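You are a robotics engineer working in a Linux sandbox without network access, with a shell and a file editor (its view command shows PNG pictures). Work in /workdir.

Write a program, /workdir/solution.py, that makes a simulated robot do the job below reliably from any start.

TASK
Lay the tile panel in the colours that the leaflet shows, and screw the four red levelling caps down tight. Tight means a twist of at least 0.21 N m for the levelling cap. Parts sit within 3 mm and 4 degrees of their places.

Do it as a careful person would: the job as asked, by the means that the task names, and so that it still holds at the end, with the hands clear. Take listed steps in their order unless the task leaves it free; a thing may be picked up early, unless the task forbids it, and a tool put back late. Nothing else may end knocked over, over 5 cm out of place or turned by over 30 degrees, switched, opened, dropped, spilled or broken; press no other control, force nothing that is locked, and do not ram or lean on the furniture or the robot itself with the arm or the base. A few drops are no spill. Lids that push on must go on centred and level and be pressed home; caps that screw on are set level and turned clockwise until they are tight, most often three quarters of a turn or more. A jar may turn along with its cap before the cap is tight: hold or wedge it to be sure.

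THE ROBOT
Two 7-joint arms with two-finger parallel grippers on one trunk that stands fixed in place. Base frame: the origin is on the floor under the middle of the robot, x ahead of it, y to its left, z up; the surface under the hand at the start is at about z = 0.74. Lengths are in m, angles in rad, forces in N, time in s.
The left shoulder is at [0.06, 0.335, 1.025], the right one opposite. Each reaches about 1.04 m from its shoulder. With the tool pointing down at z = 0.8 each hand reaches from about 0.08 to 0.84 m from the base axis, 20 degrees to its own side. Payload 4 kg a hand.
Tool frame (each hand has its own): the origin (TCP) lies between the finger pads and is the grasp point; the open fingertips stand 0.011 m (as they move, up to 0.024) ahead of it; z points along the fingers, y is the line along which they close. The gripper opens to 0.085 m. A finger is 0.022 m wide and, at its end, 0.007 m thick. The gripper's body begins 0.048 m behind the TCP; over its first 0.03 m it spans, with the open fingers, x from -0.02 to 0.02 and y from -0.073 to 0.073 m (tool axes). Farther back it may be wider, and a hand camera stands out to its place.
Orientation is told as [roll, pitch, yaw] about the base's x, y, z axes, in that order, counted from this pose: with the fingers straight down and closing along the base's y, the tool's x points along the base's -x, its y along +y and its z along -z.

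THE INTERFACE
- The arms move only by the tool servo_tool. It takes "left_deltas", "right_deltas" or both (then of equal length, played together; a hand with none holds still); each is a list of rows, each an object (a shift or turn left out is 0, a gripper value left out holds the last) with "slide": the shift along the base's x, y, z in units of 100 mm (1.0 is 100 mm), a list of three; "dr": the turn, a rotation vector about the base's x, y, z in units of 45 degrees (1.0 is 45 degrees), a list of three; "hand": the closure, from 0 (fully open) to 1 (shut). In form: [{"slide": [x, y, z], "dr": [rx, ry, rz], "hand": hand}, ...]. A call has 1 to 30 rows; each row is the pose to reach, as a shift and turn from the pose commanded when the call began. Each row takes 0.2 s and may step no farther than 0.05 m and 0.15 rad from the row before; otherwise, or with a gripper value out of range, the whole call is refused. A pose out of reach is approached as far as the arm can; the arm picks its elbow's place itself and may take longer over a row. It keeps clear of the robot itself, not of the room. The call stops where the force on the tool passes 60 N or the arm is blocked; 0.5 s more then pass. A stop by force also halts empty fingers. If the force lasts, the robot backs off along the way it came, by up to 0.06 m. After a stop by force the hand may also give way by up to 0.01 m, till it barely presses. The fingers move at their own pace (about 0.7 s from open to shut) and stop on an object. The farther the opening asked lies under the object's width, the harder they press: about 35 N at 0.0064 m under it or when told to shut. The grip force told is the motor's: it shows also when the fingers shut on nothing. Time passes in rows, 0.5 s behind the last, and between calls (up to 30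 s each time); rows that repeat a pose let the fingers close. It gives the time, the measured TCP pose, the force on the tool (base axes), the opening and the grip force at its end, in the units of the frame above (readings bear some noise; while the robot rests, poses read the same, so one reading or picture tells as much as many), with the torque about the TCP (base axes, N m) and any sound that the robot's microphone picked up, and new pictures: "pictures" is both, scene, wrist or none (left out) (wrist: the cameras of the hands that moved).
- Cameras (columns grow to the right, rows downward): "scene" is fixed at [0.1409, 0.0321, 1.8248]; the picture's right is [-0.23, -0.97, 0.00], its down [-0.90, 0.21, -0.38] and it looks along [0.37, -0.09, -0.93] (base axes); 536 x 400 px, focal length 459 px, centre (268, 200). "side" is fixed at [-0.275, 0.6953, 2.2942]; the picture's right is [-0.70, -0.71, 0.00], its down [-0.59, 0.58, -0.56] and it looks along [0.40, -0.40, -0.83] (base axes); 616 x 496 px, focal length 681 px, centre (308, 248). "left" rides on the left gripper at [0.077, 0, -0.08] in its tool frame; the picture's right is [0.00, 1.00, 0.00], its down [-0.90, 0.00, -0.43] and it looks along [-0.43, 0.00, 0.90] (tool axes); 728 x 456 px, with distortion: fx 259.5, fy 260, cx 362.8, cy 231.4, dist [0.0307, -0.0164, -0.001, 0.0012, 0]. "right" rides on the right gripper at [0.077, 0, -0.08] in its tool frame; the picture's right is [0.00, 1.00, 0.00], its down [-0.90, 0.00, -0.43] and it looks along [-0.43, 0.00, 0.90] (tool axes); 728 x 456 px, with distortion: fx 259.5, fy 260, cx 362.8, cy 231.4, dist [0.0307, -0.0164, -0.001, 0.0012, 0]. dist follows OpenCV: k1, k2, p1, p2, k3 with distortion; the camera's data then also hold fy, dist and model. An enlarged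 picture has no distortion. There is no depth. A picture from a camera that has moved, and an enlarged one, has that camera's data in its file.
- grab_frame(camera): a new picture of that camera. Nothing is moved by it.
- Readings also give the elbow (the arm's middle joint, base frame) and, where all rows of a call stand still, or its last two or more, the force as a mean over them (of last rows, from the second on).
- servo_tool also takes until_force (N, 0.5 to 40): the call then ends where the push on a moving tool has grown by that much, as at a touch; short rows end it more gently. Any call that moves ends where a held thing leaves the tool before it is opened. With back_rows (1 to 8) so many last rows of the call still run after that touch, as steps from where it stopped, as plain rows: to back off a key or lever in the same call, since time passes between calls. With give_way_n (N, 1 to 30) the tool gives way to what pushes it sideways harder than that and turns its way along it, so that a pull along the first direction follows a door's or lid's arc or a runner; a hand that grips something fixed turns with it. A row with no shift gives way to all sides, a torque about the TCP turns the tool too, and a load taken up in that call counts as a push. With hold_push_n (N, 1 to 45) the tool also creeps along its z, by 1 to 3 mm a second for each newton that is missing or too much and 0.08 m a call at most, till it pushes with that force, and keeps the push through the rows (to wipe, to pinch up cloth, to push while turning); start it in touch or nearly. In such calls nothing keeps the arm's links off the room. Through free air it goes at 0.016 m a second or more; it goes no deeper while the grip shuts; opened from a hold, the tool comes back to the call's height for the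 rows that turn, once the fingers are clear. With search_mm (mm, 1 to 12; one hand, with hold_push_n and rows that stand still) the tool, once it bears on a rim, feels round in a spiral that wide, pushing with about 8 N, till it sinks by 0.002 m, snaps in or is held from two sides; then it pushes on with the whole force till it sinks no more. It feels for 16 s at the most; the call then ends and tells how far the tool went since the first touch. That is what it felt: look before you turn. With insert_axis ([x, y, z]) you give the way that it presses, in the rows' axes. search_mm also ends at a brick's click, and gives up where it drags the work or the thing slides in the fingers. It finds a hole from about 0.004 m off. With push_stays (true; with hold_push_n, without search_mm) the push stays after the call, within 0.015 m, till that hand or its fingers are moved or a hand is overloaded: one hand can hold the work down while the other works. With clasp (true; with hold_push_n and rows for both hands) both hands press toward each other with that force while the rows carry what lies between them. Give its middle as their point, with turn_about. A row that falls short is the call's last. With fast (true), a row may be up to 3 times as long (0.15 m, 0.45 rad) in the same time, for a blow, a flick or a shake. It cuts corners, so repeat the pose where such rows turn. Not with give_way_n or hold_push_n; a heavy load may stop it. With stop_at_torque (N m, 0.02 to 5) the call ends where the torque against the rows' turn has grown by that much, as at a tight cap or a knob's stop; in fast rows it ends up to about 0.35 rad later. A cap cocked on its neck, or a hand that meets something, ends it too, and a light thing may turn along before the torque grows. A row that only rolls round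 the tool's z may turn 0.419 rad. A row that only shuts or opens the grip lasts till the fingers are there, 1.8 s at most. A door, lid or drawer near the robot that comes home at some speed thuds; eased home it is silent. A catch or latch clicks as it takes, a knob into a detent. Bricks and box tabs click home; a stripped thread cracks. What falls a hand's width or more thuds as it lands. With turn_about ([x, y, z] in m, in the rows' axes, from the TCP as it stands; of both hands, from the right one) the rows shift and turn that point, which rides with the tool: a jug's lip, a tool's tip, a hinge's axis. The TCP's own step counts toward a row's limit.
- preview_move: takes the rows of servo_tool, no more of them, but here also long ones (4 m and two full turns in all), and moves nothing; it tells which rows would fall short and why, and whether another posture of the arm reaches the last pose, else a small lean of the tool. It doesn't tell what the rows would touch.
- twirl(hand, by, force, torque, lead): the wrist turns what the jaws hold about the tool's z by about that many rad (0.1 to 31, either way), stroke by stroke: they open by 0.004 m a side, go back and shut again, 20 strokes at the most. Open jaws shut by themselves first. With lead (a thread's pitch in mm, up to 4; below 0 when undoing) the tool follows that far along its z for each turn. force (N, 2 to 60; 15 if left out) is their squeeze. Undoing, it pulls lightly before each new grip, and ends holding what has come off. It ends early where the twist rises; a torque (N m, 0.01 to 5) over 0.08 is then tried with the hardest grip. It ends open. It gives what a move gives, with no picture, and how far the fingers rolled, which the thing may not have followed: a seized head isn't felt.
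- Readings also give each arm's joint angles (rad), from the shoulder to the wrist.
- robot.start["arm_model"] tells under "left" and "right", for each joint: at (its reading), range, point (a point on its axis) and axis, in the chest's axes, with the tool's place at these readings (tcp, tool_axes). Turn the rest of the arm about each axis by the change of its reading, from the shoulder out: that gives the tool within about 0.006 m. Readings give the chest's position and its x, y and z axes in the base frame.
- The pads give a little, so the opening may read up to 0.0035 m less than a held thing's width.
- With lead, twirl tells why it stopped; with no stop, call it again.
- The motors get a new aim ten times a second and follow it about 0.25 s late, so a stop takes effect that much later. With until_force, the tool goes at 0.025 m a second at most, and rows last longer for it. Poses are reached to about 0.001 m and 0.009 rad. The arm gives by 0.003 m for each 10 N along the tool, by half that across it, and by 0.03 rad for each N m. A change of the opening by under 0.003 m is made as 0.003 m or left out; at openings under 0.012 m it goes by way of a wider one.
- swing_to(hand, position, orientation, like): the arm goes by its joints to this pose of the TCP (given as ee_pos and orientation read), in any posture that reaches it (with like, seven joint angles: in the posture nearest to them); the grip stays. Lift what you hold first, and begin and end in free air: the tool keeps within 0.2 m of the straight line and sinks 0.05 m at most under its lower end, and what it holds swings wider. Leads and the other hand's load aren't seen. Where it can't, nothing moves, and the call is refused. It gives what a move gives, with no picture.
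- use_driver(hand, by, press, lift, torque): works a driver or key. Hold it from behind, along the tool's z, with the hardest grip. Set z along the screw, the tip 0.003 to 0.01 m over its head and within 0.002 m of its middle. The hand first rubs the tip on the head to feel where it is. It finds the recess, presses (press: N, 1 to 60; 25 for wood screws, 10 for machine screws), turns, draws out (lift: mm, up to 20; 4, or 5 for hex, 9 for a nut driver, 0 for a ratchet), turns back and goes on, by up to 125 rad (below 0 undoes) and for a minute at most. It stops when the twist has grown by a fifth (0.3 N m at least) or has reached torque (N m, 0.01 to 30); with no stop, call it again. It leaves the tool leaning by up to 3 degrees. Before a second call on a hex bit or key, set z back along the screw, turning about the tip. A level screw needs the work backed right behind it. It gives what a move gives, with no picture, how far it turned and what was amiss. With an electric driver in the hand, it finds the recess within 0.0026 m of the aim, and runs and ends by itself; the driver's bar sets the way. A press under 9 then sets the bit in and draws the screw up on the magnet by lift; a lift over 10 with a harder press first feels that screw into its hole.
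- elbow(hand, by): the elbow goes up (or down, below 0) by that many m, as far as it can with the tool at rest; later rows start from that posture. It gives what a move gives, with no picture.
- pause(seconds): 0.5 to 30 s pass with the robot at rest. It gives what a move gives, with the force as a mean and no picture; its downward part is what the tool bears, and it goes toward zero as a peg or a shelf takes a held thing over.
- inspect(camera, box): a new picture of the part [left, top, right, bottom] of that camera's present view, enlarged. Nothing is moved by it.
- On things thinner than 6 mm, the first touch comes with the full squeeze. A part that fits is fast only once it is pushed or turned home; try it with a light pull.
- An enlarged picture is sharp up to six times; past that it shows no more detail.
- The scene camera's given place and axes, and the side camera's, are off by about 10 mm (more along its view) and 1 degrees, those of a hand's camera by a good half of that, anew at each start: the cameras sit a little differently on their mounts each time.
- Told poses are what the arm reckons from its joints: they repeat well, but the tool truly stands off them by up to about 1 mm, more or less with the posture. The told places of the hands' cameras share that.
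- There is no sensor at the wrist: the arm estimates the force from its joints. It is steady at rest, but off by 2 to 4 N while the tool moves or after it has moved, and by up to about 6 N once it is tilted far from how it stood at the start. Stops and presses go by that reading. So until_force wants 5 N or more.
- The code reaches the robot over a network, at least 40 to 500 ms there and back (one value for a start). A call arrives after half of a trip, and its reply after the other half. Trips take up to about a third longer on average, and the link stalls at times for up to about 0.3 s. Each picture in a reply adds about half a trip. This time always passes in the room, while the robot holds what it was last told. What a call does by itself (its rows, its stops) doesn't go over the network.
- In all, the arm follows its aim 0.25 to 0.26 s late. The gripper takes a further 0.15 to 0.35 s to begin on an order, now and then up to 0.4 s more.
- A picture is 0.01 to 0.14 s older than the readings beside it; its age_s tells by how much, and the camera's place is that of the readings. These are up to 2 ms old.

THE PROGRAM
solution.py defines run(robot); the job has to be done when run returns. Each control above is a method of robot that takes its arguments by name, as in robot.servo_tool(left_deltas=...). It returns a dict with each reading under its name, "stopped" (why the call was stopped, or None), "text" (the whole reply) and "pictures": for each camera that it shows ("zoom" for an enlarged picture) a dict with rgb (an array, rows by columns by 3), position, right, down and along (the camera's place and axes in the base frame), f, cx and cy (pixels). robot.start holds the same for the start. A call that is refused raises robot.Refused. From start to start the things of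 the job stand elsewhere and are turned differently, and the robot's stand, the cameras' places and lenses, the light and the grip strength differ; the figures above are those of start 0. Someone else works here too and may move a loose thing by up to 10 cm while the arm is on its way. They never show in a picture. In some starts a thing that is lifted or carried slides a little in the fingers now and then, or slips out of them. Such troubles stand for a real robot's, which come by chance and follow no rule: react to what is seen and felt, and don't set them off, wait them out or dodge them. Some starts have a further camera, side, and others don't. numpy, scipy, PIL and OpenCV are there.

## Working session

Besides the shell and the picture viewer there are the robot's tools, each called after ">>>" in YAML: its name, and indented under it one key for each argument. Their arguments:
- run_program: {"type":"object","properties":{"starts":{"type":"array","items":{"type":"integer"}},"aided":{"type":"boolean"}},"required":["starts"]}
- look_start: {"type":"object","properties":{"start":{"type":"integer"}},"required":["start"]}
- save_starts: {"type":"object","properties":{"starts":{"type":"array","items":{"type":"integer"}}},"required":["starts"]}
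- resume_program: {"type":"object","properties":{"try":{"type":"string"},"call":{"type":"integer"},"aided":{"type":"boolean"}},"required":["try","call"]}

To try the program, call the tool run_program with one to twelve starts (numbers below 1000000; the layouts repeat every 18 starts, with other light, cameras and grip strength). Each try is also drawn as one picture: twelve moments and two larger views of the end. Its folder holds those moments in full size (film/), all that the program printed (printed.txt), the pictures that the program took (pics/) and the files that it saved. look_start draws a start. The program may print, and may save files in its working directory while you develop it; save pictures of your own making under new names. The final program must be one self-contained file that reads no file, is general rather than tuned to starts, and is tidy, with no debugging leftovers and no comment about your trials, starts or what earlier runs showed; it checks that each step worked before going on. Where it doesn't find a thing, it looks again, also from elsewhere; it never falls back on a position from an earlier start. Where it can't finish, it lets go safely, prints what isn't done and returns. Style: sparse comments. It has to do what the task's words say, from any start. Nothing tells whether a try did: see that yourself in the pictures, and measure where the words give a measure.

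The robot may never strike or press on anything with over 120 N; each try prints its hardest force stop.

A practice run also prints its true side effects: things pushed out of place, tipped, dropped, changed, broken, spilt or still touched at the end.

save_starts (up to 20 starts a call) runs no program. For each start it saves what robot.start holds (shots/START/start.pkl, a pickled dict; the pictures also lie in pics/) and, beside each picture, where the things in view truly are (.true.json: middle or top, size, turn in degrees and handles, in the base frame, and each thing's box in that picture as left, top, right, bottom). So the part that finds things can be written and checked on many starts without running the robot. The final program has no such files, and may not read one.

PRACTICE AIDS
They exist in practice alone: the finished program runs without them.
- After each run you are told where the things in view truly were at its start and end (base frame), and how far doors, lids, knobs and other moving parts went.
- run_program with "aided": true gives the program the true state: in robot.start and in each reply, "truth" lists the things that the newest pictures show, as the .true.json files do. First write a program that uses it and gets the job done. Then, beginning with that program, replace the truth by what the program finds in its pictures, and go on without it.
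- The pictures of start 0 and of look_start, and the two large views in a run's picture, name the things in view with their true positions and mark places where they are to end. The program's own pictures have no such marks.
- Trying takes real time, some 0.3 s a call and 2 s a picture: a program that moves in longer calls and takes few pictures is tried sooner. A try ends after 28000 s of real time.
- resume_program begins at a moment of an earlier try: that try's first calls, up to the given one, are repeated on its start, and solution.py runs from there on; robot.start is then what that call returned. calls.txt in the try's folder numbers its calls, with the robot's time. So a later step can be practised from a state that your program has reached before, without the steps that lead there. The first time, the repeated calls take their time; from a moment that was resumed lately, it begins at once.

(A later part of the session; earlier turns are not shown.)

```bash
cd /workdir; sed -n 1,330p src/f_job.py
```

```text
def grips(part):
    """Poses that the part may take in the hand."""
    if part.shape == 'cap' and tilt_of(part.pose) > TOPPLED:
        across = (-tilt_of(part.pose), max(tilt_of(part.pose) - MOST_LEAN, 0))
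        return [at(z=0.005 - fingertip(part.girth)) @ pitched(pitch) @ at(z=0.004) for pitch in across]
    if part.shape == 'cap':
        return [at(z=0.012 - fingertip(part.girth))]
    offsets = (0, -0.01, 0.01, -0.02, 0.02, -0.035, 0.035)
    depth = 0.008 if part.shape == 'edge' else 0.005
    return [at(x, 0, depth - fingertip(part.girth)) for x in offsets if abs(x) < part.size[0] / 2 - 0.02]


def hand_poses(part, grip):
    count = 12 if part.shape == 'cap' else 2
    return [part.pose @ at(yaw=2 * np.pi * k / count) @ np.linalg.inv(grip) for k in range(count)]


def finger_room(hand, opening, things):
    """How far the fingertips stay from those of the things that stand higher than they do."""
    sides = np.outer((-1, 1), opening / 2 + np.array([0, 0.004, 0.008])).ravel()
    tips = apply(hand, box(np.linspace(-0.011, 0.011, 5), sides, (-fingertip(opening),)))
    return min([thing.clearance(tips).min() for thing in things if thing.top()[:, 2].max() > tips[:, 2].min() + 0.002], default=1)


def strain(arm, hand, reach):
    """Zero for an easy pose, more near the arm's limits or the leaflet, infinite beyond them."""
    roll, stretch, room = abs(arm.roll_at(hand)), arm.stretch(hand), arm.room(hand)
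    if roll > 2.6 or stretch > reach or room < 0.015:
        return np.inf
    return max(roll - 2.1, 0) + 30 * max(stretch - 0.705, 0.36 - stretch, 0) + 20 * max(0.045 - room, 0)


def seated(part):
    """Whether a part, given in the frame of its place, is in it."""
    turned = 0 if part.shape == 'cap' else abs(yaw_of(part.pose))
    return part.share > 0.45 and np.linalg.norm(part.pose[:3, 3]) < 0.0025 and max(turned, tilt_of(part.pose)) < 0.05


class Job:
    def __init__(self, robot):
        self.robot = robot
        self.arms = [Arm(robot, 'left'), Arm(robot, 'right')]
        self.table, self.board, self.leaflet, self.bare = TABLE_Z, None, None, None
        self.goals, self.laid, self.loose, self.failed = [], [], [], []
        self.tight, self.pulled, self.misses = False, False, 0

    def use(self, arm):
        for other in self.arms:
            if other is not arm:
                other.park()

    def studs(self, board):
        return [Part(None, 'stud', board @ at(u, v, STUD_TOP)) for u, v in STUDS]

    def fixtures(self):
        return [Part(None, 'board', self.board)] + self.studs(self.board) + [part.within(self.board) for part in self.laid]

    def on_board(self, part):
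        return Part(None, 'board', self.board).clearance(part.pose[:3, 3]) <= 0

    def in_the_way(self, part):
        return Part(None, 'board', self.board).clearance(part.top()).min() < 0.005

    def carry_height(self, arm):
        """The tool's height at which what it holds clears everything on the table."""
        if arm.held is None:
            return self.table + PLATE_TOP + 0.075
        lowest = min(apply(arm.aim, arm.held.cover().points)[:, 2].min(), arm.aim[2, 3] - 0.025)
        return arm.aim[2, 3] - lowest + self.table + PLATE_TOP + (0.05 if arm.held.shape == 'cap' else HOVER)

    # Looking

    def overlook(self, arm, x, aside):
        return arm.look(at(x, aside * arm.side, self.table + 0.29, arm.side * np.pi / 2), FULL_OPENING)

    def spot_board(self, view, around, radius):
        rough = find_board(view, around, radius, [part for part in self.laid if part.shape != 'cap'])
        return view.fit(board_solids(self.laid), rough, (0.01, 0.01, 0.01, 0.02, 0.02, 0.03), 0.003)

    def follow_board(self, view):
        """Refine the board's pose. False if the picture does not show it where it was."""
        guess = at(*self.board[:2, 3], self.table + PLATE_TOP, yaw_of(self.board))
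        pose, share = view.fit(board_solids(self.laid), guess, (0.003, 0.003, 0.0003, 0.001, 0.001, 0.02), 0.002)
        if share > 0.45:
            self.board = pose
        return share > 0.45

    def refind_board(self, arm):
        """Look for the board from higher up."""
        self.use(arm)
        for x, y in ((0, 0), (-0.06, 0.08), (-0.06, -0.08)):
            spot = self.reachable(arm, self.board[:2, 3] + (x, y), 0.62)
            view = arm.look(arm.rolled((*spot, self.table + 0.22), arm.side * (1 - 10 * y)))
            view = view.behind([arm.held.within(view.hand)] if arm.held else [])
            pose, share = self.spot_board(view, self.board, 0.14)
            if share > 0.4:
                self.board = pose
                if self.follow_board(view):
                    return view
        raise Stuck('the backer board was not found')

    @staticmethod
    def reachable(arm, spot, reach):
        away = spot - arm.shoulder[:2]
        return arm.shoulder[:2] + away * min(1, reach / np.linalg.norm(away))

    def balance(self, view, around):
        """Find the board whatever the camera's colour cast, and take that cast from its grey plate. Returns its pose, or None."""
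        for warmth in (0.035, -0.055, 0.125):
            view.arm.cast = np.float32((1 + warmth, 1.025, 1 - warmth))
            pose, share = self.spot_board(view, around, 0.22)
            if share > 0.4:
                rgb, seen = view.overhead(pose, (0.1, 0.06), 0.002)
                cast = np.median(rgb[seen], axis=0) * view.arm.cast
                view.arm.cast = np.float32(cast / cast.mean())
                return pose
        return None

    def calibrate(self, arm):
        """Find the board, and from several views of it the true place of the hand's camera. Returns the overview."""
        for x, y in ((0.55, 0.02), (0.6, 0.1), (0.5, -0.06), (0.55, 0.02)):
            overview = self.overlook(arm, x, y)
            pose = self.balance(overview, at(x + 0.03, y * arm.side, self.table + PLATE_TOP))
            if pose is None:
                continue
            views, poses = [overview], [pose]
            spot = (*self.reachable(arm, pose[:2, 3], 0.6), self.table + 0.12)
            for roll, lean, toward in ((2.3, 0.3, -0.8), (0.9, -0.3, -0.8), (-0.6, 0.3, 0.8), (-2.1, -0.3, 0.8)):
                toward += arm.bearing(at(*spot))
                view = arm.look(leaning(arm.rolled(spot, roll), lean * np.array([-np.sin(toward), np.cos(toward), 0])))
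                pose, share = self.spot_board(view, poses[0], 0.03)
                if share > 0.4:
                    views.append(view)
                    poses.append(pose)
            if len(views) > 3:
                told = arm.mount
                arm.mount, self.board = calibrate(views, poses)
                if abs(self.board[2, 3] - PLATE_TOP - TABLE_Z) < 0.02:
                    self.table = self.board[2, 3] - PLATE_TOP
                    if all(self.follow_board(view) for view in views[::-1]):
                        return overview
                arm.mount = told
        raise Stuck('the backer board was not found')

    def read_leaflet(self, arm):
        for x, y in ((0.58, 0.08), (0.55, -0.04), (0.6, 0.16), (0.5, 0.05)):
            view = arm.look(leaning(at(x, y, self.table + 0.31), (0, -0.6, 0)))
            outline = find_leaflet(view, self.board)
            if outline is None:
                continue
            self.leaflet = outline
            for each in self.arms:
                each.leaflet = outline
            where = view.pixels(apply(np.linalg.inv(view.camera), np.c_[outline, np.full(len(outline), self.table)]))
            corners = np.clip([where.min(0) - 12, where.max(0) + 12], 0, view.shape[::-1])
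            colours = read_pattern(self.robot.inspect(camera=arm.name, box=corners.astype(int).ravel().tolist())['pictures']['zoom'])
            if colours:
                tiles = [Part(colour, shape, at(u, v, SIZES[shape][2])) for colour, (shape, u, v) in zip(colours, SEATS)]
                caps = [Part('red', 'cap', at(u, v, SIZES['long'][2] + SIZES['cap'][2])) for u, v in STUDS]
                self.goals = tiles + caps
                return
        raise Stuck('the leaflet could not be read')

    def parts_in(self, view):
        """The loose parts in a picture."""
        laid, plate = [part.within(self.board) for part in self.laid], self.table + PLATE_TOP
        parts = [part for part in find_parts(view, (self.table, self.table + SUPPLY_TOP), laid) if not self.on_board(part)]
        if Part(None, 'board', self.board).clearance(view.hand[:3, 3]) < 0.12:
            parts += [part for part in find_parts(view, (plate, plate + SIZES['long'][2]), laid)
                      if self.on_board(part) and not any(part.overlaps(other) for other in parts)]
        return [part for part in parts if any(arm.stretch(part.pose) < 0.85 for arm in self.arms) and part.pose[0, 3] > 0.22
                and cv2.pointPolygonTest(self.leaflet, tuple(part.pose[:2, 3]), True) < -0.01]

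    def note(self, view):
        """Bring the list of loose parts up to date with a picture."""
        found = self.parts_in(view)
        for new, old in itertools.product(found, self.loose):
            if new.shape == old.shape and new.overlaps(old) and view.washes_out(new):
                new.colour = old.colour
        gone = [part for part in self.loose if apart(part.pose, view.hand) < 0.06 and view.takes_in(part)]
        self.loose = found + [part for part in self.loose if part not in gone and not any(part.overlaps(new) for new in found)]

    def search(self, arm, goal, around):
        """Look round a spot, from several sides if need be, till a part for this place shows that is not on the list."""
        known, spot = list(self.loose), self.reachable(arm, around[:2, 3], 0.66)
        hands = [at(*spot, self.table + 0.2, yaw_of(around))]
        hands += [arm.rolled((*spot, self.table + 0.13), roll) for roll in (-2.1, -0.7, 0.7, 2.1)]
        for hand in hands:
            if arm.room(hand) > 0.015:
                self.note(arm.look(hand, FULL_OPENING))
            near = [part for part in filter(goal.served_by, self.loose) if apart(part.pose, around) < 0.15]
            if not all(any(map(part.overlaps, known)) for part in near):
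                return

    def seen_afresh(self, goal, part):
        return [other for other in filter(goal.served_by, self.loose) if apart(other.pose, part.pose) < 0.02 and other is not part]

    def take_stock(self, views):
        sightings = [(apart(part.pose, view.camera), part) for view in views for part in self.parts_in(view)]
        self.loose = []
        for _, part in sorted(sightings, key=lambda sighting: sighting[0]):
            if not any(part.overlaps(other) for other in self.loose):
                self.loose.append(part)

    def survey(self, shift):
        """Look over the whole table again, each time from somewhat different places."""
        views = []
        for arm in self.arms:
            self.use(arm)
            views += [self.overlook(arm, 0.53 + shift, y) for y in (0.44, 0.24, 0.02)]
            if not self.follow_board(views[-1]):
                self.refind_board(arm)
        self.take_stock(views)

    def prepare(self):
        views = []
        for arm in self.arms[::-1]:
            views += [self.overlook(arm, x, y) for x, y in ((0.6, 0.24), (0.55, 0.42))]
            arm.park()
        for arm in self.arms[::-1]:
            self.use(arm)
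            views.append(self.calibrate(arm))
        self.read_leaflet(self.arms[0])
        self.bare = bare_table(views[-2:], at(*MAP_MIDDLE, self.table), MAP_HALF, MAP_STEP)
        self.take_stock(views)

    # Planning

    def seat_options(self, arm, goal, grip, board, reach=0.715):
        """The hand's poses that put a part held in this grip into its place, each with its cost."""
        options, studs = [], self.studs(board)
        hands = hand_poses(goal.placed(levelled(board @ goal.pose)), grip)
        for hand in hands:
            cost = strain(arm, hand, reach) + 2 * tilt_of(hand) + (np.inf if tilt_of(hand) > 0.25 else 0)
            if goal.shape == 'cap':
                there = apart(hand, arm.aim) < 0.02
                cost += 3 * abs(arm.roll_at(hand) - arm.roll()) if there else 0.3 * abs(arm.side * arm.roll_at(hand) + 1.9)
                cost += np.inf if min(map(arm.room, hands)) < 0.015 else 0
            else:
                room = finger_room(hand, goal.girth + 0.002, studs)
                cost += 0.05 * abs(arm.roll_at(hand) - arm.roll()) + (np.inf if room < 0.002 else 100 * max(0.006 - room, 0))
            options.append((cost, hand))
        return options

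    def seat_cost(self, arm, goal, grip, board):
        return min(cost for cost, _ in self.seat_options(arm, goal, grip, board))

    def seat_pose(self, arm, goal):
        """The hand's pose with the held part in its place, or None. A slight swing is left as it is if need be."""
        slight = goal.shape != 'cap' and tilt_of(arm.held.pose) < 0.12
        for grip in (arm.held.pose, levelled(arm.held.pose))[:1 + slight]:
            cost, hand = min(self.seat_options(arm, goal, grip, self.board, REACH - 0.002), key=lambda option: option[0])
            if np.isfinite(cost):
                return hand
        return None

    def effort(self, arm, hand, opening):
        """The cost of taking the empty fingers to a pose on the panel."""
        room = finger_room(hand, opening, [thing for thing in self.fixtures() if thing.shape in ('stud', 'cap')])
        way = min(10 * apart(arm.aim, hand), 1) + 0.1 * abs(arm.roll_at(hand) - arm.roll())
        return strain(arm, hand, 0.745) + way + 200 * max(0.006 - room, 0) if room > 0.002 else np.inf

    def hardship(self, arm, hand):
        """The cost of a pose near the table: the arm's limits, a long turn, a hand that leans low."""
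        outline = apply(hand, HAND_OUTLINE)
        floor = self.table + np.where(Part(None, 'board', self.board).clearance(outline) < 0.05, 0.065, 0.04)
        cost = strain(arm, hand, 0.765) + 0.05 * abs(arm.roll_at(hand) - arm.roll()) + 5 * abs(hand[2, 1]) + tilt_of(hand)
        return cost + 100 * max((floor - outline[:, 2]).max(), 0) if tilt_of(hand) < MOST_LEAN + 0.05 else np.inf

    def plan(self, goal, parts, arms):
        """The easiest way to take a part for this place: arm, part, the hand's pose and its opening. Or None."""
        options = []
        for arm, part in itertools.product(arms, filter(goal.served_by, parts)):
            others = [thing for thing in self.fixtures() + self.loose if thing is not part and apart(thing.pose, part.pose) < 0.3]
            for grip in grips(part):
                onward = min(self.seat_cost(arm, goal, grip, self.board), 4) + 6 * abs(grip[0, 3] + 0.003)
                for hand in hand_poses(part, grip):
                    cost = onward + self.hardship(arm, hand)
                    if not np.isfinite(cost):
                        continue
                    room, gap = max((min(gap, finger_room(hand, part.girth + 2 * gap, others)), gap)
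                                    for gap in (0.007, 0.005, 0.003, 0.002))
                    cost += 300 * max(0.004 - room, 0) + 6 * (room < 0.0005) + 10 * (not goal.like(part)) - 20 * self.in_the_way(part)
                    cost += sum(1.5 for tried in self.failed if abs(tried - hand).max() < 0.2 and apart(tried, hand) < 0.007)
                    options.append((cost, arm, part, hand, part.girth + 2 * gap))
        return min(options, key=lambda option: option[0])[1:] if options else None

    def free_spots(self, part, arms):
        """Poses on the table with room for the part and for fingers, the best first."""
        xs, ys = (m + np.arange(-round(h / MAP_STEP), round(h / MAP_STEP) + 1) * MAP_STEP for m, h in zip(MAP_MIDDLE, MAP_HALF))
        grid = np.stack(np.broadcast_arrays(xs, ys[:, None], self.table), -1)
        blocked = np.float32(~self.bare + 20 * sum(thing.clearance(grid) < 0.003 for thing in self.fixtures() + self.loose))
        far = sum(np.maximum(np.linalg.norm(grid[..., :2] - arm.shoulder[:2], axis=-1) - 0.69, 0) for arm in arms)
        offsets = np.arange(-35, 36) * MAP_STEP
        around = np.stack(np.broadcast_arrays(offsets, offsets[:, None], 0.0), -1)
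        spots = []
        for yaw in np.arange(12) * np.pi / 12:
            distance = part.placed(at(yaw=yaw)).clearance(around)
            kernel = np.float32((distance < 0.006) + (distance < 0.016) + 0.03 * (distance < 0.035))
            costs = cv2.filter2D(blocked, -1, kernel / kernel.sum(), borderType=cv2.BORDER_REPLICATE)
            costs = (costs + 5 * far + 0.1 * abs(grid[..., 1]))[::3, ::3]
            for index in np.argsort(costs, axis=None)[:15]:
                spots.append((costs.flat[index], at(*grid[::3, ::3].reshape(-1, 3)[index] + (0, 0, part.size[2]), yaw)))
        return [pose for _, pose in sorted(spots, key=lambda spot: spot[0])]

    # Handling

    def fetch(self, goal):
        """Get a part for this place into a hand. Returns that arm."""
        surveys = iter((0.0, 0.05, -0.05))
        for _ in range(12):
            plan = self.plan(goal, self.loose, self.arms)
            if plan is None:
                shift = next(surveys, None)
                if shift is None:
                    break
                self.survey(shift)
                continue
            arm, part, hand, _ = plan
            self.use(arm)
            above = at(*part.pose[:2, 3], self.table + 0.1 + 0.02 * self.in_the_way(part), yaw_of(hand))
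            self.note(arm.look(above, FULL_OPENING))
            if not self.seen_afresh(goal, part):
                self.loose = [other for other in self.loose if other is not part]
                self.search(arm, goal, above)
            plan = self.plan(goal, self.seen_afresh(goal, part), [arm])
            if plan and self.pick(*plan):
                return arm
```

```bash
cd /workdir; sed -n 330,800p src/f_job.py
```

```text
                return arm
        raise Stuck(f'no {goal} could be picked up')

    def pick(self, arm, part, hand, opening):
        """Take the part, reaching a little deeper after each miss. If a finger is in the way, make room."""
        depth = 0.0015 * min(self.misses, 3)
        hand = arm.eased(raised(hand, -depth))
        above = hand @ at(z=depth + (0.026 if part.shape == 'cap' else 0.016))
        arm.move(transform(above[:3, :3], (*above[:2, 3], max(arm.aim[2, 3], above[2, 3]))), opening)
        arm.move(above)
        blocked = arm.lower(hand, 0.003 + depth) > 0.003 + depth
        if not blocked:
            arm.grip(part.girth - SQUEEZE)
            if abs(arm.width() - part.girth) < 0.004:
                seen = np.linalg.inv(arm.measured()) @ raised(part.pose, -depth)
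                facing = at(yaw=np.pi * (part.shape == 'edge' and seen[0, 0] < 0))
                arm.held = part.placed(at(seen[0, 3], 0, seen[2, 3]) @ pitched(pitch_of(seen)) @ facing)
                self.loose.remove(part)
                self.misses = 0
                arm.lift(self.carry_height(arm))
                arm.held = fit_held(arm.look(), arm.held)
                return True
            self.misses += 1
            arm.grip(max(opening, arm.width() + 0.004))
        self.failed.append(hand)
        arm.lift(self.carry_height(arm))
        if blocked or self.misses > 2:
            self.drag(arm, part, hand)
        return False

    def drag(self, arm, part, hand):
        """Draw a part a little way aside by pressing on its top."""
        others = [thing for thing in self.fixtures() + self.loose if thing is not part]
        across = at(yaw=wrap(yaw_of(hand), np.pi))[:3, 1] * (-1) ** len(self.failed)
        shifts = [at(*way * 0.018) for way in (across, -across, np.cross(across, (0, 0, 1)), np.cross(across, (0, 0, -1)))]
        shift = max(shifts, key=lambda each: min(finger_room(each @ hand, part.girth + 0.014, others), 0.002))
        press = at(*apply(part.pose, (0, 0, -part.size[2] / 2)) + (0, 0, fingertip(0)), yaw_of(hand))
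        arm.move(raised(press, 0.06), 0)
        arm.move(raised(press, part.size[2] / 2 + 0.012))
        arm.lower(arm.eased(press), part.size[2])
        arm.follow(steps(arm.aim, arm.eased(shift @ raised(arm.aim, -0.002)), 0.003), until_force=25)
        arm.lift(self.carry_height(arm))
        part.pose = shift @ part.pose

    def release(self, arm, gap):
        girth, arm.held = arm.held.girth, None
        arm.grip(girth + 2 * gap)
        if abs(arm.aim[2, 1]) > 0.5:
            arm.move(arm.aim @ at(z=0.025))
        arm.lift(self.carry_height(arm))

    def set_down(self, arm, goal):
        """Put the held part on the table, where the arm that reaches its place can take it afresh.

        A cap that lies across the fingers is let go so nearly upright that it settles on its flange,
        and a border tile that is held on edge so far over that it falls on its back.
        """
        taker = min(self.arms, key=lambda each: min(self.seat_cost(each, goal, grip, self.board) for grip in grips(goal)))
        grip = at(*arm.held.pose[:3, 3]) @ pitched(np.clip(pitch_of(arm.held.pose), -MOST_LEAN, 0.25))
        if arm.held.shape == 'edge':
            grip = arm.held.pose @ at(0, -0.006, -0.02) @ rolled_over(-TIPPING) @ at(0, -0.01, 0.012)
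        for spot in self.free_spots(goal, (arm, taker)):
            part = goal.placed(spot)
            hand = min(hand_poses(part, grip), key=lambda pose: self.hardship(arm, pose))
            if self.hardship(arm, hand) == np.inf or any(apart(tried, hand) < 0.03 for tried in self.failed):
                continue
            if not arm.move(raised(hand, max(self.carry_height(arm) - hand[2, 3], 0.06))):
                arm.move(raised(hand, 0.03))
                if arm.lower(arm.eased(raised(hand, -0.003)), 0.006) < 0.015:
                    self.loose.append(part)
                    self.release(arm, 0.007 if goal.shape == 'cap' else 0.002)
                    return
            self.failed.append(hand)
            arm.lift(self.carry_height(arm))
        raise Stuck(f'there is no room to hand over the {goal}')

    def turn_over(self, giver, goal):
        """Pass a tile that is held by its back to the other hand, which takes it by its face. Returns the arm that has it."""
        taker = next(arm for arm in self.arms if arm is not giver)
        upright = {arm: at(0.45, 0.14 * arm.side, self.table + 0.15, np.pi) for arm in self.arms}
        level = {arm: leaning(upright[arm], (-arm.side * np.pi / 2, 0, 0)) for arm in self.arms}
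        giver.lift(self.table + 0.11)
        for arm, opening in ((giver, None), (taker, goal.girth + 0.016)):
            arm.move(upright[arm], opening)
            arm.move(level[arm])
        giver.move(giver.aim @ at(z=-0.11))
        giver.held = fit_held(giver.look(), giver.held)
        back = levelled(giver.held.pose)
        grip = at(back[0, 3] - np.copysign(0.026, back[0, 3]), 0, 0.0065 - fingertip(goal.girth))
        hand = giver.measured() @ back @ at(z=-goal.size[2]) @ rolled_over(np.pi) @ np.linalg.inv(grip)
        taker.move(hand @ at(z=0.02))
        if not taker.follow(steps(taker.aim, hand, 0.002), until_force=10):
            taker.grip(goal.girth - SQUEEZE)
        if abs(taker.width() - goal.girth) < 0.004:
            giver.held, taker.held = None, goal.placed(grip)
        holder, empty = (taker, giver) if taker.held else (giver, taker)
        empty.grip(goal.girth + 0.016)
        for arm in (empty, holder):
            arm.move(level[arm])
        for arm in (empty, holder):
            arm.move(upright[arm])
        self.use(holder)
        return holder

    def hover(self, arm, goal):
        """Line the held part up over its place. Returns the hand's pose with the part seated, or None."""
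        hand = self.seat_pose(arm, goal)
        for _ in range(5):
            if hand is None:
                return None
            view = arm.look(raised(hand, HOVER))
            arm.held = fit_held(view, arm.held)
            found = self.follow_board(view.behind([arm.held.within(view.hand)]))
            if not found:
                self.refind_board(arm)
            before, hand = hand, self.seat_pose(arm, goal)
            if found and hand is not None and apart(before, hand) < 0.006 and abs(before - hand).max() < 0.05:
                return hand
        return None

    def put_in(self, arm, goal):
        """Lower the held part into its place. False if it is still in the hand."""
        for _ in range(3):
            hand = self.hover(arm, goal)
            if hand is None:
                break
            beside = [np.sign(goal.pose[1, 3] - v) for u, v in STUDS if 0 < goal.clearance([u, v, 0]) < 0.003]
            arm.move(at(*self.board[:2, 1] * 0.0015 * sum(beside)) @ raised(hand, HOVER - 0.004))
            if goal.shape == 'cap':
                if arm.lower(hand, 0.01) < 0.01:
                    self.tight = self.screw(arm)
                    return True
            elif arm.lower(raised(hand, -0.002), 0.009) < 0.01:
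                self.release(arm, 0.002)
                return True
            arm.lift(self.carry_height(arm))
        return False

    def screw(self, arm):
        """Run the cap down in long strokes of the wrist, then tighten it. True if it came tight."""
        cap, arm.held = arm.held.within(arm.aim), None
        axis, left = cap.pose[:3, 3] - cap.pose[:3, 2] * 0.02, FREE_TURNS * 2 * np.pi
        height = cap.pose[2, 3] - grips(cap)[0][2, 3]
        while True:
            angle = min(2.3 - arm.side * arm.roll(), left)
            stopped = arm.spin(axis, -angle, PITCH, stop_at_torque=TORQUE)
            left, height = left - angle, height - angle * PITCH / (2 * np.pi)
            arm.grip(cap.girth + 0.012)
            arm.follow(steps(arm.aim, at(*axis[:2], height, yaw_of(arm.aim))))
            arm.spin(axis, np.floor((arm.side * arm.roll() + 2.3) / LOBE) * LOBE, 0)
            if stopped or left < 0.01:
                break
            arm.grip(cap.girth - SQUEEZE)
        for _ in range(3):
            stopped = arm.call('twirl', hand=arm.name, by=12, force=15, torque=TORQUE, lead=PITCH * 1000)
            arm.aim = arm.measured()
            if stopped:
                break
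        arm.lift(self.carry_height(arm))
        return 'twist' in (stopped or '')

    def near_seat(self, view, goal):
        """The part as the picture shows it at or near its place, in that place's frame."""
        expected = goal.within(self.board)
        caps = [part.within(self.board) for part in self.laid if part.shape == 'cap' and goal.shape != 'cap']
        found = fit_part(view.behind(caps), expected, [expected.pose[2, 3] - goal.size[2]])
        return found.within(np.linalg.inv(expected.pose))

    def lies_flat(self, goal):
        """Press on both edges of a tile in its place. True if the fingers find neither propped up."""
        seat, opening = levelled(self.board @ goal.pose), goal.girth - 0.018
        hands = [seat @ at(grip[0, 3], 0, fingertip(opening) - 0.003, yaw) for grip in grips(goal) for yaw in (0, np.pi)]
        arm, hand = min(itertools.product(self.arms, hands), key=lambda pair: self.effort(*pair, opening))
        if self.effort(arm, hand, opening) == np.inf:
            return True
        self.use(arm)
        arm.move(raised(hand, 0.045), opening)
        arm.move(raised(hand, 0.011))
        height = arm.lower(arm.eased(hand), 0.005)
        arm.lift(self.carry_height(arm))
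        return height < 0.005

    def sweep(self, goal, offset, swept):
        """Push a tile that rides on the edge of its place into it, with shut fingers just above its neighbours."""
        seat, (x, y, z) = levelled(self.board @ goal.pose), goal.size * (0.5, 0.5, 1)
        feet = [at(yaw=k * np.pi) @ foot for k in (0, 1) for side in (-1, 1)
                for foot in (at(x, side * 0.005, -z), at(side * x / 2, y, -z, np.pi / 2))]
        options = []
        for arm, (index, foot), yaw in itertools.product(self.arms, enumerate(feet), (0, np.pi)):
            overhang = (np.linalg.inv(foot) @ offset @ foot)[0, 3] - 0.001 * (abs(foot[0, 3]) > 0.9 * x)
            start, end = (seat @ foot @ at(0.011 + gap, 0, z + fingertip(0) + 0.001, yaw)
                          for gap in (max(overhang, 0.002) + 0.007, -0.004))
            cost = self.effort(arm, start, 0) + self.effort(arm, end, 0) - 1000 * overhang + 3 * swept.count(index)
            options.append((cost, index, arm, start, end))
        cost, index, arm, start, end = min(options, key=lambda option: option[0])
        if np.isfinite(cost):
            swept.append(index)
            self.use(arm)
            arm.move(raised(start, 0.055), 0)
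            arm.move(raised(start, 0.015))
            if arm.lower(arm.eased(start), 0.003) < 0.003:
                arm.follow(steps(arm.aim, arm.eased(end), 0.0016), until_force=9)
            arm.lift(self.carry_height(arm))

    def settle(self, arm, goal):
        """Check a place by sight and touch, and help a tile in that is nearly there. True once the part is in it."""
        hands = [raised(hand, 0.07) for hand in hand_poses(goal.within(self.board), grips(goal)[0])]
        stances = sorted(itertools.product(self.arms, hands), key=lambda pair: strain(*pair, 0.78) + 2 * (pair[0] is not arm))
        here, swept = [(arm, None)] * int(apart(arm.aim, hands[0]) < 0.06), []
        for arm, hand in here + stances[:2] * 2 + stances[:1]:
            self.use(arm)
            view = arm.look(hand, FULL_OPENING)
            if not self.follow_board(view.behind([goal.within(self.board)])):
                view = self.refind_board(arm)
            found = self.near_seat(view, goal)
            if seated(found) and (goal.shape == 'cap' or self.lies_flat(goal)):
                return True
            if goal.shape != 'cap' and found.share > 0.5 and abs(found.pose - np.eye(4)).max() < 0.45:
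                self.sweep(goal, found.pose, swept)
            elif hand is not None and found.share < 0.3:
                break
        return False

    def install(self, goal):
        for _ in range(10):
            self.pull_near()
            self.tight = False
            try:
                arm = self.fetch(goal)
                face_up = goal.like(arm.held)
                if arm.held.colour == 'cream':
                    arm = self.turn_over(arm, goal)
                if not (face_up and self.put_in(arm, goal)):
                    last = arm.aim
                    self.set_down(arm, goal)
                    if face_up and apart(last, self.board @ goal.pose) < 0.06:
                        self.search(arm, goal, last)
                    continue
            except Dropped as drop:
                arm, = drop.args
                arm.held = None
                arm.lift(self.carry_height(arm))
            last = arm.aim
            if apart(last, self.board @ goal.pose) < 0.06 and (self.tight or goal.shape != 'cap') and self.settle(arm, goal):
                self.laid.append(goal)
                self.failed = []
                return
            self.use(arm)
            self.search(arm, goal, last)
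        raise Stuck(f'the {goal} would not go into its place')

    # Moving the board

    def shortfall(self, spare):
        """The shift along one of the board's axes that brings every empty place within reach."""
        axes = np.vstack([self.board[:3, :2].T, -self.board[:3, :2].T])
        toward = axes[np.argmin(axes[:, 0])] * (1, 1, 0)
        for distance in np.arange(0, 0.16, 0.01):
            board = at(*toward * (distance - spare)) @ self.board
            if all(any(self.seat_cost(arm, goal, grip, board) < 2 for arm in self.arms for grip in grips(goal))
                   for goal in self.goals if goal not in self.laid):
                return toward * (distance + 0.01) * (distance > 0)
        raise Stuck('the board is out of reach')

    def pull_near(self, spare=0.0):
        """Pull the board by its batten till an arm reaches every empty place."""
        holds = [at(u, BATTEN_Y, fingertip(BATTEN_WIDTH), yaw) for u in (0, -0.066, 0.066, -0.15, 0.15) for yaw in (0, np.pi)]
        opening = BATTEN_WIDTH + 0.01
        for _ in range(6):
            shift = self.shortfall(spare)
            if not shift.any():
                return
            arm, hold = min(itertools.product(self.arms, holds),
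                            key=lambda pair: strain(pair[0], self.board @ pair[1], 0.75) + 3 * abs(pair[1][0, 3]))
            self.use(arm)
            if self.follow_board(arm.look(raised(levelled(self.board @ hold), 0.055), opening)):
                hand = arm.eased(levelled(self.board @ hold))
                arm.move(raised(hand, 0.015))
                arm.lower(raised(hand, -0.003), 0.006)
                arm.grip(0)
                if abs(arm.width() - BATTEN_WIDTH) < 0.004:
                    arm.follow(steps(arm.aim, at(*shift) @ arm.aim, 0.005))
                    self.board = at(*(arm.measured() - hand)[:2, 3]) @ self.board
                    arm.follow(steps(arm.aim, at(*(arm.measured() - arm.aim)[:2, 3]) @ arm.aim))
                arm.grip(opening)
                arm.lift(self.carry_height(arm))
            self.refind_board(arm)
            self.pulled = True
        raise Stuck('the board could not be pulled within reach')

    def push_back(self, home):
        """Push the board back to where it stood, with the open fingers against its edge."""
        for _ in range(3):
            axes = np.vstack([self.board[:3, :2].T, -self.board[:3, :2].T]) * (1, 1, 0)
            away = axes[np.argmax(axes[:, 0])]
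            distance = away @ (home - self.board)[:3, 3]
            if distance < 0.015:
                return
            spot = self.board[:3, 3] - away * (abs(self.board[:3, :2].T @ away) @ PLATE_HALF + 0.025)
            height, ahead = self.table + 0.01 + fingertip(FULL_OPENING), at(*away * (distance + 0.018))
            hands = [at(*spot[:2], height, np.arctan2(away[1], away[0]) + yaw) for yaw in (0, np.pi)]
            arm, hand = min(itertools.product(self.arms, hands), key=lambda pair: strain(pair[0], ahead @ pair[1], 0.75))
            self.use(arm)
            arm.move(raised(hand, 0.09), FULL_OPENING)
            arm.move(raised(hand, 0.025))
            if arm.lower(hand, 0.006) < 0.006:
                arm.follow(steps(arm.aim, ahead @ arm.aim, 0.005), until_force=35)
                self.board = at(*(arm.measured() - hand)[:2, 3] - away[:2] * 0.014) @ self.board
                arm.move(at(*away * -0.02) @ arm.aim)
            arm.lift(self.carry_height(arm))
            self.refind_board(arm)

    # The whole job

    def review(self):
        """Look the panel over and strike off what is not in its place. True if all is well."""
        arm = min(self.arms, key=lambda each: apart(each.aim, self.board))
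        view = self.refind_board(arm)
        doubtful = [part for part in self.laid if not seated(self.near_seat(view, part))]
        amiss = [part for part in doubtful if not self.settle(arm, part)]
        if amiss:
            self.laid = [part for part in self.laid if part not in amiss]
            self.note(self.refind_board(arm))
        return not amiss

    def work(self):
        self.prepare()
        home = self.board
        self.pull_near(spare=0.005)
        for goals in (self.goals[:len(SEATS)], self.goals):
            for _ in range(3):
                for goal in goals:
                    if goal not in self.laid:
                        self.install(goal)
                if self.review():
                    break
        if self.pulled:
            self.push_back(home)

    def stand_clear(self):
        for arm in self.arms:
            if arm.held:
                part, arm.held = arm.held, None
                arm.lower(raised(arm.aim, self.table + 0.02 - arm.aim[2, 3]), 0.2)
                arm.grip(part.girth + 0.006)
            arm.lift(self.carry_height(arm))
            arm.park()


def run(robot):
    job = Job(robot)
    try:
        job.work()
    except (Stuck, robot.Refused) as trouble:
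        print(f'Stopped: {trouble}.')
    job.stand_clear()
    missing = [str(goal) for goal in job.goals if goal not in job.laid]
    if missing or not job.goals:
        print('Not done:', ', '.join(missing) or 'the whole panel')
    else:
        print('The panel is laid and its four caps are tight.')
```

```bash
cd /workdir; cat src/e_arm.py; cat dev/pv.py; cat dev/g1.py; cat dev/sub.py; cat build.sh; cat dev/t4.py
```

```text
def raised(pose, by):
    return at(z=by) @ pose


def lean_of(pose):
    return Rotation.from_matrix((pose @ at(yaw=-yaw_of(pose)))[:3, :3]).as_rotvec()


def leaning(pose, lean):
    return transform(Rotation.from_rotvec(lean).as_matrix() @ pose[:3, :3], pose[:3, 3])


def steps(start, end, stride=0.04, turn=None):
    """Poses from start to end that are no more than one row apart."""
    turn = wrap(yaw_of(end) - yaw_of(start)) if turn is None else turn
    shift, lean = (end - start)[:3, 3], lean_of(end) - lean_of(start)
    count = int(max(np.linalg.norm(shift) / stride, np.hypot(turn, np.linalg.norm(lean)) / 0.135)) + 1
    return [leaning(at(*start[:3, 3] + shift * k, yaw_of(start) + turn * k), lean_of(start) + lean * k)
            for k in np.arange(1, count + 1) / count]


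class Arm:
    def __init__(self, robot, name):
        self.robot, self.name, self.side = robot, name, 1 if name == 'left' else -1
        self.reading = robot.start
        self.shoulder = robot.start['chest position'] + np.dot((0.06, 0.335 * self.side, 0), robot.start['chest axes'])
        self.aim, self.held, self.leaflet = self.measured(), None, None
        self.mount, self.cast = None, np.ones(3, np.float32)

    def call(self, tool, **arguments):
        self.reading = getattr(self.robot, tool)(**arguments)
        return self.reading['stopped']

    def measured(self):
        rotation = Rotation.from_euler('xyz', self.reading[f'{self.name}_orientation'])
        return transform(rotation.as_matrix(), self.reading[f'{self.name}_ee_pos'])

    def width(self):
        return self.reading[f'{self.name}_gripper_width']

    def roll(self):
        return self.reading[f'{self.name}_joint angles'][6]

    def bearing(self, pose):
        return np.arctan2(*(pose[:3, 3] - self.shoulder)[1::-1])

    def roll_at(self, pose):
        """About where the last joint will stand at a pose."""
        turn = yaw_of(pose) - yaw_of(self.aim) - self.bearing(pose) + self.bearing(self.aim)
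        return wrap(self.roll() - self.side * turn)

    def rolled(self, position, roll):
        """The upright pose at which the last joint will stand at about this angle."""
        return at(*position, self.side * (self.roll_at(at(*position)) - roll))

    def stretch(self, pose):
        return np.linalg.norm(apply(pose, (0, 0, WRIST)) - self.shoulder)

    def room(self, pose):
        """How far the hand stays from the leaflet."""
        if self.leaflet is None:
            return 1.0
        points = apply(pose, HAND_OUTLINE)
        points[:, 0] -= LEAFLET_LEAN * (points[:, 2] - TABLE_Z)
        return min(-cv2.pointPolygonTest(self.leaflet, tuple(point[:2]), True) for point in points)

    def eased(self, pose):
        """The pose, leant toward the shoulder as far as it takes to reach it."""
        bearing = self.bearing(pose)
        return leaning(pose, max(self.stretch(pose) - REACH, 0) / WRIST * np.array([np.sin(bearing), -np.cos(bearing), 0]))

    def follow(self, path, opening=None, **options):
        """Run through the poses. Returns why the hand stopped short, or None."""
        for first in range(0, len(path), 30):
            rows = [{'slide': ((pose - self.aim)[:3, 3] * 10).tolist(),
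                     'dr': (Rotation.from_matrix(pose[:3, :3] @ self.aim[:3, :3].T).as_rotvec() * 4 / np.pi).tolist()}
                    for pose in path[first:first + 30]]
            if opening is not None:
                rows[0]['hand'] = float(np.clip(1 - opening / FULL_OPENING, 0, 1))
            stopped = self.call('servo_tool', **{f'{self.name}_deltas': rows}, **options)
            stopped = stopped or next((key for key in self.reading if 'out of reach' in key), None)
            self.aim = self.measured() if stopped else path[first + len(rows) - 1]
            if self.held and (self.width() < self.held.girth - 0.005 or 'left the' in (stopped or '')):
                raise Dropped(self)
            if stopped:
                return stopped
        return None

    def move(self, goal, opening=None):
        """Go through free air, round the leaflet and within the last joint's range."""
        turn = self.bearing(goal) - self.bearing(self.aim) - self.side * (self.roll_at(goal) - self.roll())
        way = steps(self.aim, goal, turn=turn)
        margin = min(0.025, self.room(self.aim), self.room(goal))
        path = [self.aim]
        for pose in way:
            for _ in range(20):
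                if self.room(pose) < margin - 0.001:
                    pose = at(x=-0.008) @ pose
            path += steps(path[-1], self.eased(pose), 0.048)
        stopped = self.follow(path[1:] + path[-1:], opening)
        off = step_of(np.linalg.inv(self.aim) @ self.measured())
        self.aim = self.aim @ nudge(off if np.linalg.norm(off[:3]) > 0.0025 else 0.25 * off)
        return stopped

    def look(self, goal=None, opening=None):
        if goal is not None:
            self.move(goal, opening)
        return View(self.robot.grab_frame(camera=self.name)['pictures'][self.name], self)

    def grip(self, opening):
        self.follow([self.aim], opening)

    def lift(self, z):
        if z > self.aim[2, 3]:
            self.move(raised(self.aim, z - self.aim[2, 3]))

    def lower(self, goal, early):
        """Go down gently till the hand touches. A stop more than `early` above the goal is tried again."""
        for _ in range(3):
            start = self.aim
            if not self.follow(steps(start, goal, 0.0016), until_force=6):
                break
            self.aim = min(steps(start, goal, 0.0002), key=lambda pose: abs(pose[2, 3] - self.aim[2, 3]))
            if self.aim[2, 3] - goal[2, 3] < early or start[2, 3] - self.aim[2, 3] < 0.002:
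                break
        return self.measured()[2, 3] - goal[2, 3]

    def spin(self, axis, angle, pitch, **options):
        """Turn about the upright through a point, rising by the pitch with each turn to the left."""
        centred = np.linalg.norm(self.aim[:2, 3] - axis[:2]) < 1e-4 and tilt_of(self.aim) < 1e-3
        turns = np.linspace(0, angle, int(abs(angle) / (0.4 if centred else 0.14)) + 2)[1:]
        return self.follow([at(*axis[:2], pitch * turn / (2 * np.pi), turn) @ at(*-axis[:2]) @ self.aim for turn in turns], **options)

    def park(self):
        spot = (0.38, 0.5 * self.side, 1.0)
        if np.linalg.norm(self.aim[:3, 3] - spot) > 0.01:
            self.move(self.rolled(spot, np.clip(self.roll(), -2, 2)))
# views from a try's saved pictures (told camera place)
exec(open('dev/rl.py').read())
import json
MOUNT=None
class PA:
    def __init__(s,cam,cast,w):
        global MOUNT
        s.mount=transform(np.array([[0,1,0],[0.9023,0,0.4312],[0.4312,0,-0.9023]]).T,(-0.077,0,0.08));s.cam=cam;s.cast=np.float32(cast);s.w=w
    def measured(s): return s.cam@np.linalg.inv(s.mount)
    def width(s): return s.w
def pview(path,cast=(1,1,1),w=0.085):
    p=json.load(open(path[:-3]+'json'));p['rgb']=cv2.imread(path)[...,::-1].copy()
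    U,_,W=np.linalg.svd(np.array([p[k] for k in('right','down','along')]).T)
    return View(p,PA(transform(U@W,p['position']),cast,w))
def pcast(path):
    v=pview(path);j=Job.__new__(Job);j.laid=[]
    return j.balance(v,at(0.58,0,0.761)),v.arm.cast
# colour of held tiles in their darkest part
exec(open('dev/rl.py').read())
def feat(v,t,pc):
    rgb,seen=v.overhead(t.pose,t.size[:2]*(0.42,0.3),0.002);c=rgb[seen]
    if len(c)<20: return None
    k=c[:,2]<=np.percentile(c[:,2],pc);m=np.median(c[k],0);l=np.log(m+2);return (l[0]-l[1],l[2]-l[1],m[1],len(c))
R=[]
for d in sorted(glob.glob('runs/02[2-9]_*')+glob.glob('runs/03[0-4]_*')):
    if not glob.glob(d+'/views.pkl'): continue
    for r in views(d[5:]):
        if r['who']=='pick' and r['held'] and r['held'][0] in('green','white','yellow','cream'):
            v=mk(r);t=Part(*r['held']).within(v.hand);f=feat(v,t,20)
            if f: R.append((d[5:],r['i'],t.colour,t.shape,*f))
pickle.dump(R,open('dev/g1.pkl','wb'))
for c in('white','green','yellow','cream'):
    L=[r for r in R if r[2]==c];A=np.array([r[4:] for r in L]);print(c,len(L))
    for i,n in enumerate(('warm','cool','G','n')): print('   ',n,np.percentile(A[:,i],[0,2,50,98,100]).round(2))
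    if c in('white','green'): print('   ',[(r[0],r[1],round(float(r[5]),2)) for r in sorted(L,key=lambda r:r[5]*(1 if c=='white' else -1))[:4]])
def sub(p,*pairs):
    s=open(p).read()
    for a,b in pairs:
        assert s.count(a)==1,(p,a,s.count(a))
        s=s.replace(a,b)
    open(p,'w').write(s)
#!/bin/bash
cd /workdir
cat src/*.py > solution.py
[ "$1" = final ] || cat dev/dbg.py >> solution.py
python3 -c "import ast;ast.parse(open('solution.py').read())" && wc -l solution.py
exec(open('dev/rl.py').read())
R=pickle.load(open('dev/g1.pkl','rb'))
for r in sorted((r for r in R if r[2]=='white'),key=lambda r:r[5]-r[4])[:8]+sorted((r for r in R if r[2]=='cream'),key=lambda r:r[4]-r[5])[:4]:
    v=views(r[0])[r[1]];p=v['read'][v['hand']+'_ee_pos']
    T=[(t['name'],t['tilt']) for t in v['truth'] or [] if np.linalg.norm(np.subtract(t['centre'],p))<0.05]
    print(r[:4],np.round(r[4:7],3),'diff %.3f'%(r[4]-r[5]),T)
```

```bash
cd /workdir; ls runs | tail -30; ls runs/046_start3040 runs/046_start3040/pics | head -150; cat dev/dbg.py
```

```text
033_start2031
033_start2060
033_start2066
033_start227
034_start2000
034_start2043
034_start2056
034_start2060
034_start2079
035_start2079
036_start2079
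037_start2043
038_start2043
039_start30006
039_start30007
039_start30008
039_start30009
039_start30010
039_start30011
039_start30012
039_start30013
039_start30014
046_start2078
046_start30012
046_start3019
046_start3026
046_start3040
046_start3057
046_start3087
046_start3089
runs/046_start3040:
calls.txt
film
film.png
pics
printed.txt
solution.py

runs/046_start3040/pics:
000_left.json
000_left.png
000_right.json
000_right.png
000_scene.json
000_scene.png
000_side.json
000_side.png
002_right.json
002_right.png
005_right.json
005_right.png
009_left.json
009_left.png
011_left.json
011_left.png
015_right.json
015_right.png
017_right.json
017_right.png
020_right.json
020_right.png
022_right.json
022_right.png
025_right.json
025_right.png
029_left.json
029_left.png
032_left.json
032_left.png
034_left.json
034_left.png
037_left.json
037_left.png
039_left.json
039_left.png
043_left.json
043_left.png
044_zoom.json
044_zoom.png
047_left.json
047_left.png
058_left.json
058_left.png
060_left.json
060_left.png
063_left.json
063_left.png
065_left.json
065_left.png
069_right.json
069_right.png
071_right.json
071_right.png
073_right.json
073_right.png
077_left.json
077_left.png
084_left.json
084_left.png
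086_left.json
086_left.png
092_left.json
092_left.png
099_left.json
099_left.png
106_left.json
106_left.png
108_left.json
108_left.png
114_left.json
114_left.png
120_left.json
120_left.png
123_left.json
123_left.png
125_left.json
125_left.png
128_left.json
128_left.png
130_left.json
130_left.png
133_left.json
133_left.png
135_left.json
135_left.png
137_left.json
137_left.png
140_left.json
140_left.png
142_left.json
142_left.png
144_left.json
144_left.png
147_left.json
147_left.png
149_left.json
149_left.png
151_left.json
151_left.png
154_left.json
154_left.png
156_left.json
156_left.png
158_left.json
158_left.png
160_left.json
160_left.png
164_right.json
164_right.png
170_right.json
170_right.png
179_left.json
179_left.png
186_left.json
186_left.png
188_left.json
188_left.png
193_left.json
193_left.png
201_right.json
201_right.png
207_right.json
207_right.png
209_right.json
209_right.png
214_right.json
214_right.png
221_right.json
221_right.png
223_right.json
223_right.png
225_right.json
225_right.png
228_right.json
228_right.png
230_right.json
230_right.png
232_right.json
232_right.png
234_right.json


# ---- development wrapper
import pickle, time, traceback
np.set_printoptions(suppress=True, linewidth=200)
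LOG, J = [], {}
def say(*a):
    line = '%6.1f ' % J['job'].clock + ' '.join(str(x) for x in a)
    J['f'].write(line + '\n'); J['f'].flush()
def p6(p): return '[%.4f %.4f %.4f y%.3f t%.3f]' % (*p[:3, 3], yaw_of(p), tilt_of(p))
def d6(a, b):
    d = np.linalg.inv(a) @ b
    return np.r_[d[:3, 3] * 1000, Rotation.from_matrix(d[:3, :3]).as_rotvec() * 1000].round(1)
def patch(cls, name):
    def deco(f):
        old = getattr(cls, name)
        setattr(cls, name, lambda self, *a, **k: f(old, self, *a, **k))
    return deco
@patch(Arm, 'call')
def _(old, self, tool, **k):
    r = old(self, tool, **k); J['job'].clock = self.reading['clock']; J['n'] += 1
    extra = {x: v for x, v in self.reading.items() if not x.startswith(('left_', 'right_', 'chest', 'left joints', 'right joints')) and x not in ('stopped', 'text', 'clock', 'pictures', 'truth')}
    extra = {x: v for x, v in extra.items() if not x.startswith('stopped')}
    if r or extra: say('   call', tool, self.name, 'touch' if 'changed by as much' in str(r) else r, str(extra)[:260] if extra else '', 'F', np.round(self.reading[self.name + '_force'], 0), 'w %.4f' % self.width())
    return r
@patch(Arm, 'look')
def _(old, self, goal=None, opening=None):
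    if goal is not None: self.move(goal, opening)
    r = self.robot.grab_frame(camera=self.name); pic = r['pictures'][self.name]; J['n'] += 1
    view = View(pic, self); job = J['job']; J['truth'] = r.get('truth')
    small = dict(pic); small['rgb'] = cv2.imencode('.png', pic['rgb'])[1]
    who = [f.name for f in traceback.extract_stack() if f.name not in ('_', '<lambda>')][-1]
    rec = dict(i=len(LOG), who=who, hand=self.name, pic=small, read={k: v for k, v in self.reading.items() if k.startswith(self.name)}, truth=r.get('truth'),
               mount=self.mount, cast=self.cast, board=job.board, table=job.table, leaflet=job.leaflet, call=J['n'],
               laid=[(p.colour, p.shape, p.pose) for p in job.laid], held=self.held and (self.held.colour, self.held.shape, self.held.pose))
    LOG.append(rec); pickle.dump(rec, J['v']); J['v'].flush()
    say(' view', rec['i'], who, self.name, p6(self.measured()), 'q7 %.2f' % self.roll(), 'res', (self.measured() - self.aim)[:3, 3].round(4) * 1000, 'call', J['n'])
    return view
@patch(Arm, 'lower')
def _(old, self, goal, early):
    r = old(self, goal, early); say('  lower ends %.1f mm above' % (r * 1000)); return r
@patch(Job, 'spot_board')
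def _(old, self, *a):
    r = old(self, *a); say('  spot_board', p6(r[0]), round(r[1], 2)); return r
@patch(Job, 'follow_board')
def _(old, self, view):
    b = self.board; r = old(self, view); say('  board', r, round(J['share'], 2), d6(b, self.board)); return r
@patch(View, 'fit')
def _(old, self, *a):
    r = old(self, *a); J['share'] = r[1]; return r
@patch(Job, 'calibrate')
def _(old, self, arm):
    m = arm.mount; r = old(self, arm); say('mount', arm.name, d6(m, arm.mount), arm.cast.round(2), p6(self.board)); return r
def brief(parts): return '; '.join('%s %s %.3f %.3f %.3f t%.0f q%.2f' % (p.colour[0], p.shape[0], *p.pose[:3, 3], np.degrees(tilt_of(p.pose)), p.share) for p in parts)
@patch(Job, 'take_stock')
def _(old, self, views):
    old(self, views); say('stock', len(self.loose), brief(self.loose))
@patch(Job, 'parts_in')
def _(old, self, view):
    r = old(self, view); say('  sees', brief(r)); return r
@patch(Job, 'pick')
def _(old, self, arm, part, hand, opening):
    say('pick', arm.name, part, p6(part.pose), 'grip', d6(hand, part.pose)[:3], 'open %.3f' % opening, 'stretch %.3f' % arm.stretch(hand))
    r = old(self, arm, part, hand, opening); say('  picked', r, 'w %.4f' % arm.width()); return r
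_fh, _fp = fit_held, fit_part
def fit_held(view, part):
    r = _fh(view, part); say('  held', d6(np.eye(4), part.pose), '->', d6(np.eye(4), r.pose), round(r.share, 2)); return r
def fit_part(view, part, levels):
    J['fp'] = _fp(view, part, levels); return J['fp']
@patch(Job, 'near_seat')
def _(old, self, view, goal):
    r = old(self, view, goal)
    T = [t for t in J['truth'] or [] if t['name'].startswith(goal.colour) and np.hypot(*(t['centre'][:2] - (self.board @ goal.pose)[:2, 3])) < 0.03]
    tr = ''
    if T and goal.shape != 'cap':
        d = d6(self.board @ goal.pose, at(*T[0]['centre'][:2], T[0]['centre'][2] + 0.006)); tr = 'TRUE %s tilt %s' % (d[:3], T[0]['tilt'])
    say('  seated', goal, seated(r), d6(np.eye(4), r.pose), round(r.share, 2), tr); return r
for _n in ('set_down', 'survey', 'refind_board', 'review', 'push_back', 'screw', 'sweep', 'drag', 'turn_over'):
    @patch(Job, _n)
    def _(old, self, *a, _n=_n):
        say(_n); r = old(self, *a)
        if _n == 'review': say(_n, '->', r)
        return r
@patch(Job, 'lies_flat')
def _(old, self, goal):
    r = old(self, goal); say('  lies_flat', r); return r
@patch(Job, 'shortfall')
def _(old, self, spare):
    r = old(self, spare)
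    if r.any(): say('shortfall', r.round(3))
    return r
@patch(Job, 'install')
def _(old, self, goal):
    say('==== install', goal, goal.pose[:2, 3], 'call', J['n'])
    return old(self, goal)
@patch(Dropped, '__init__')
def _(old, self, arm):
    old(self, arm); say('!!!! DROPPED', p6(arm.measured()), 'w %.4f' % arm.width()); J['drops'] = J.get('drops', 0) + 1
@patch(Job, '__init__')
def _(old, self, robot):
    old(self, robot); self.clock = 0; J['job'] = self
_run = run
def run(robot):
    J.update(f=open('trace.txt', 'w'), v=open('views.pkl', 'wb'), n=0); t0 = time.time()
    try: _run(robot)
    except Exception: print(traceback.format_exc()[-1500:])
    print('clock %.0f real %.0f views %d drops %d' % (J['job'].clock, time.time() - t0, len(LOG), J.get('drops', 0)))
```

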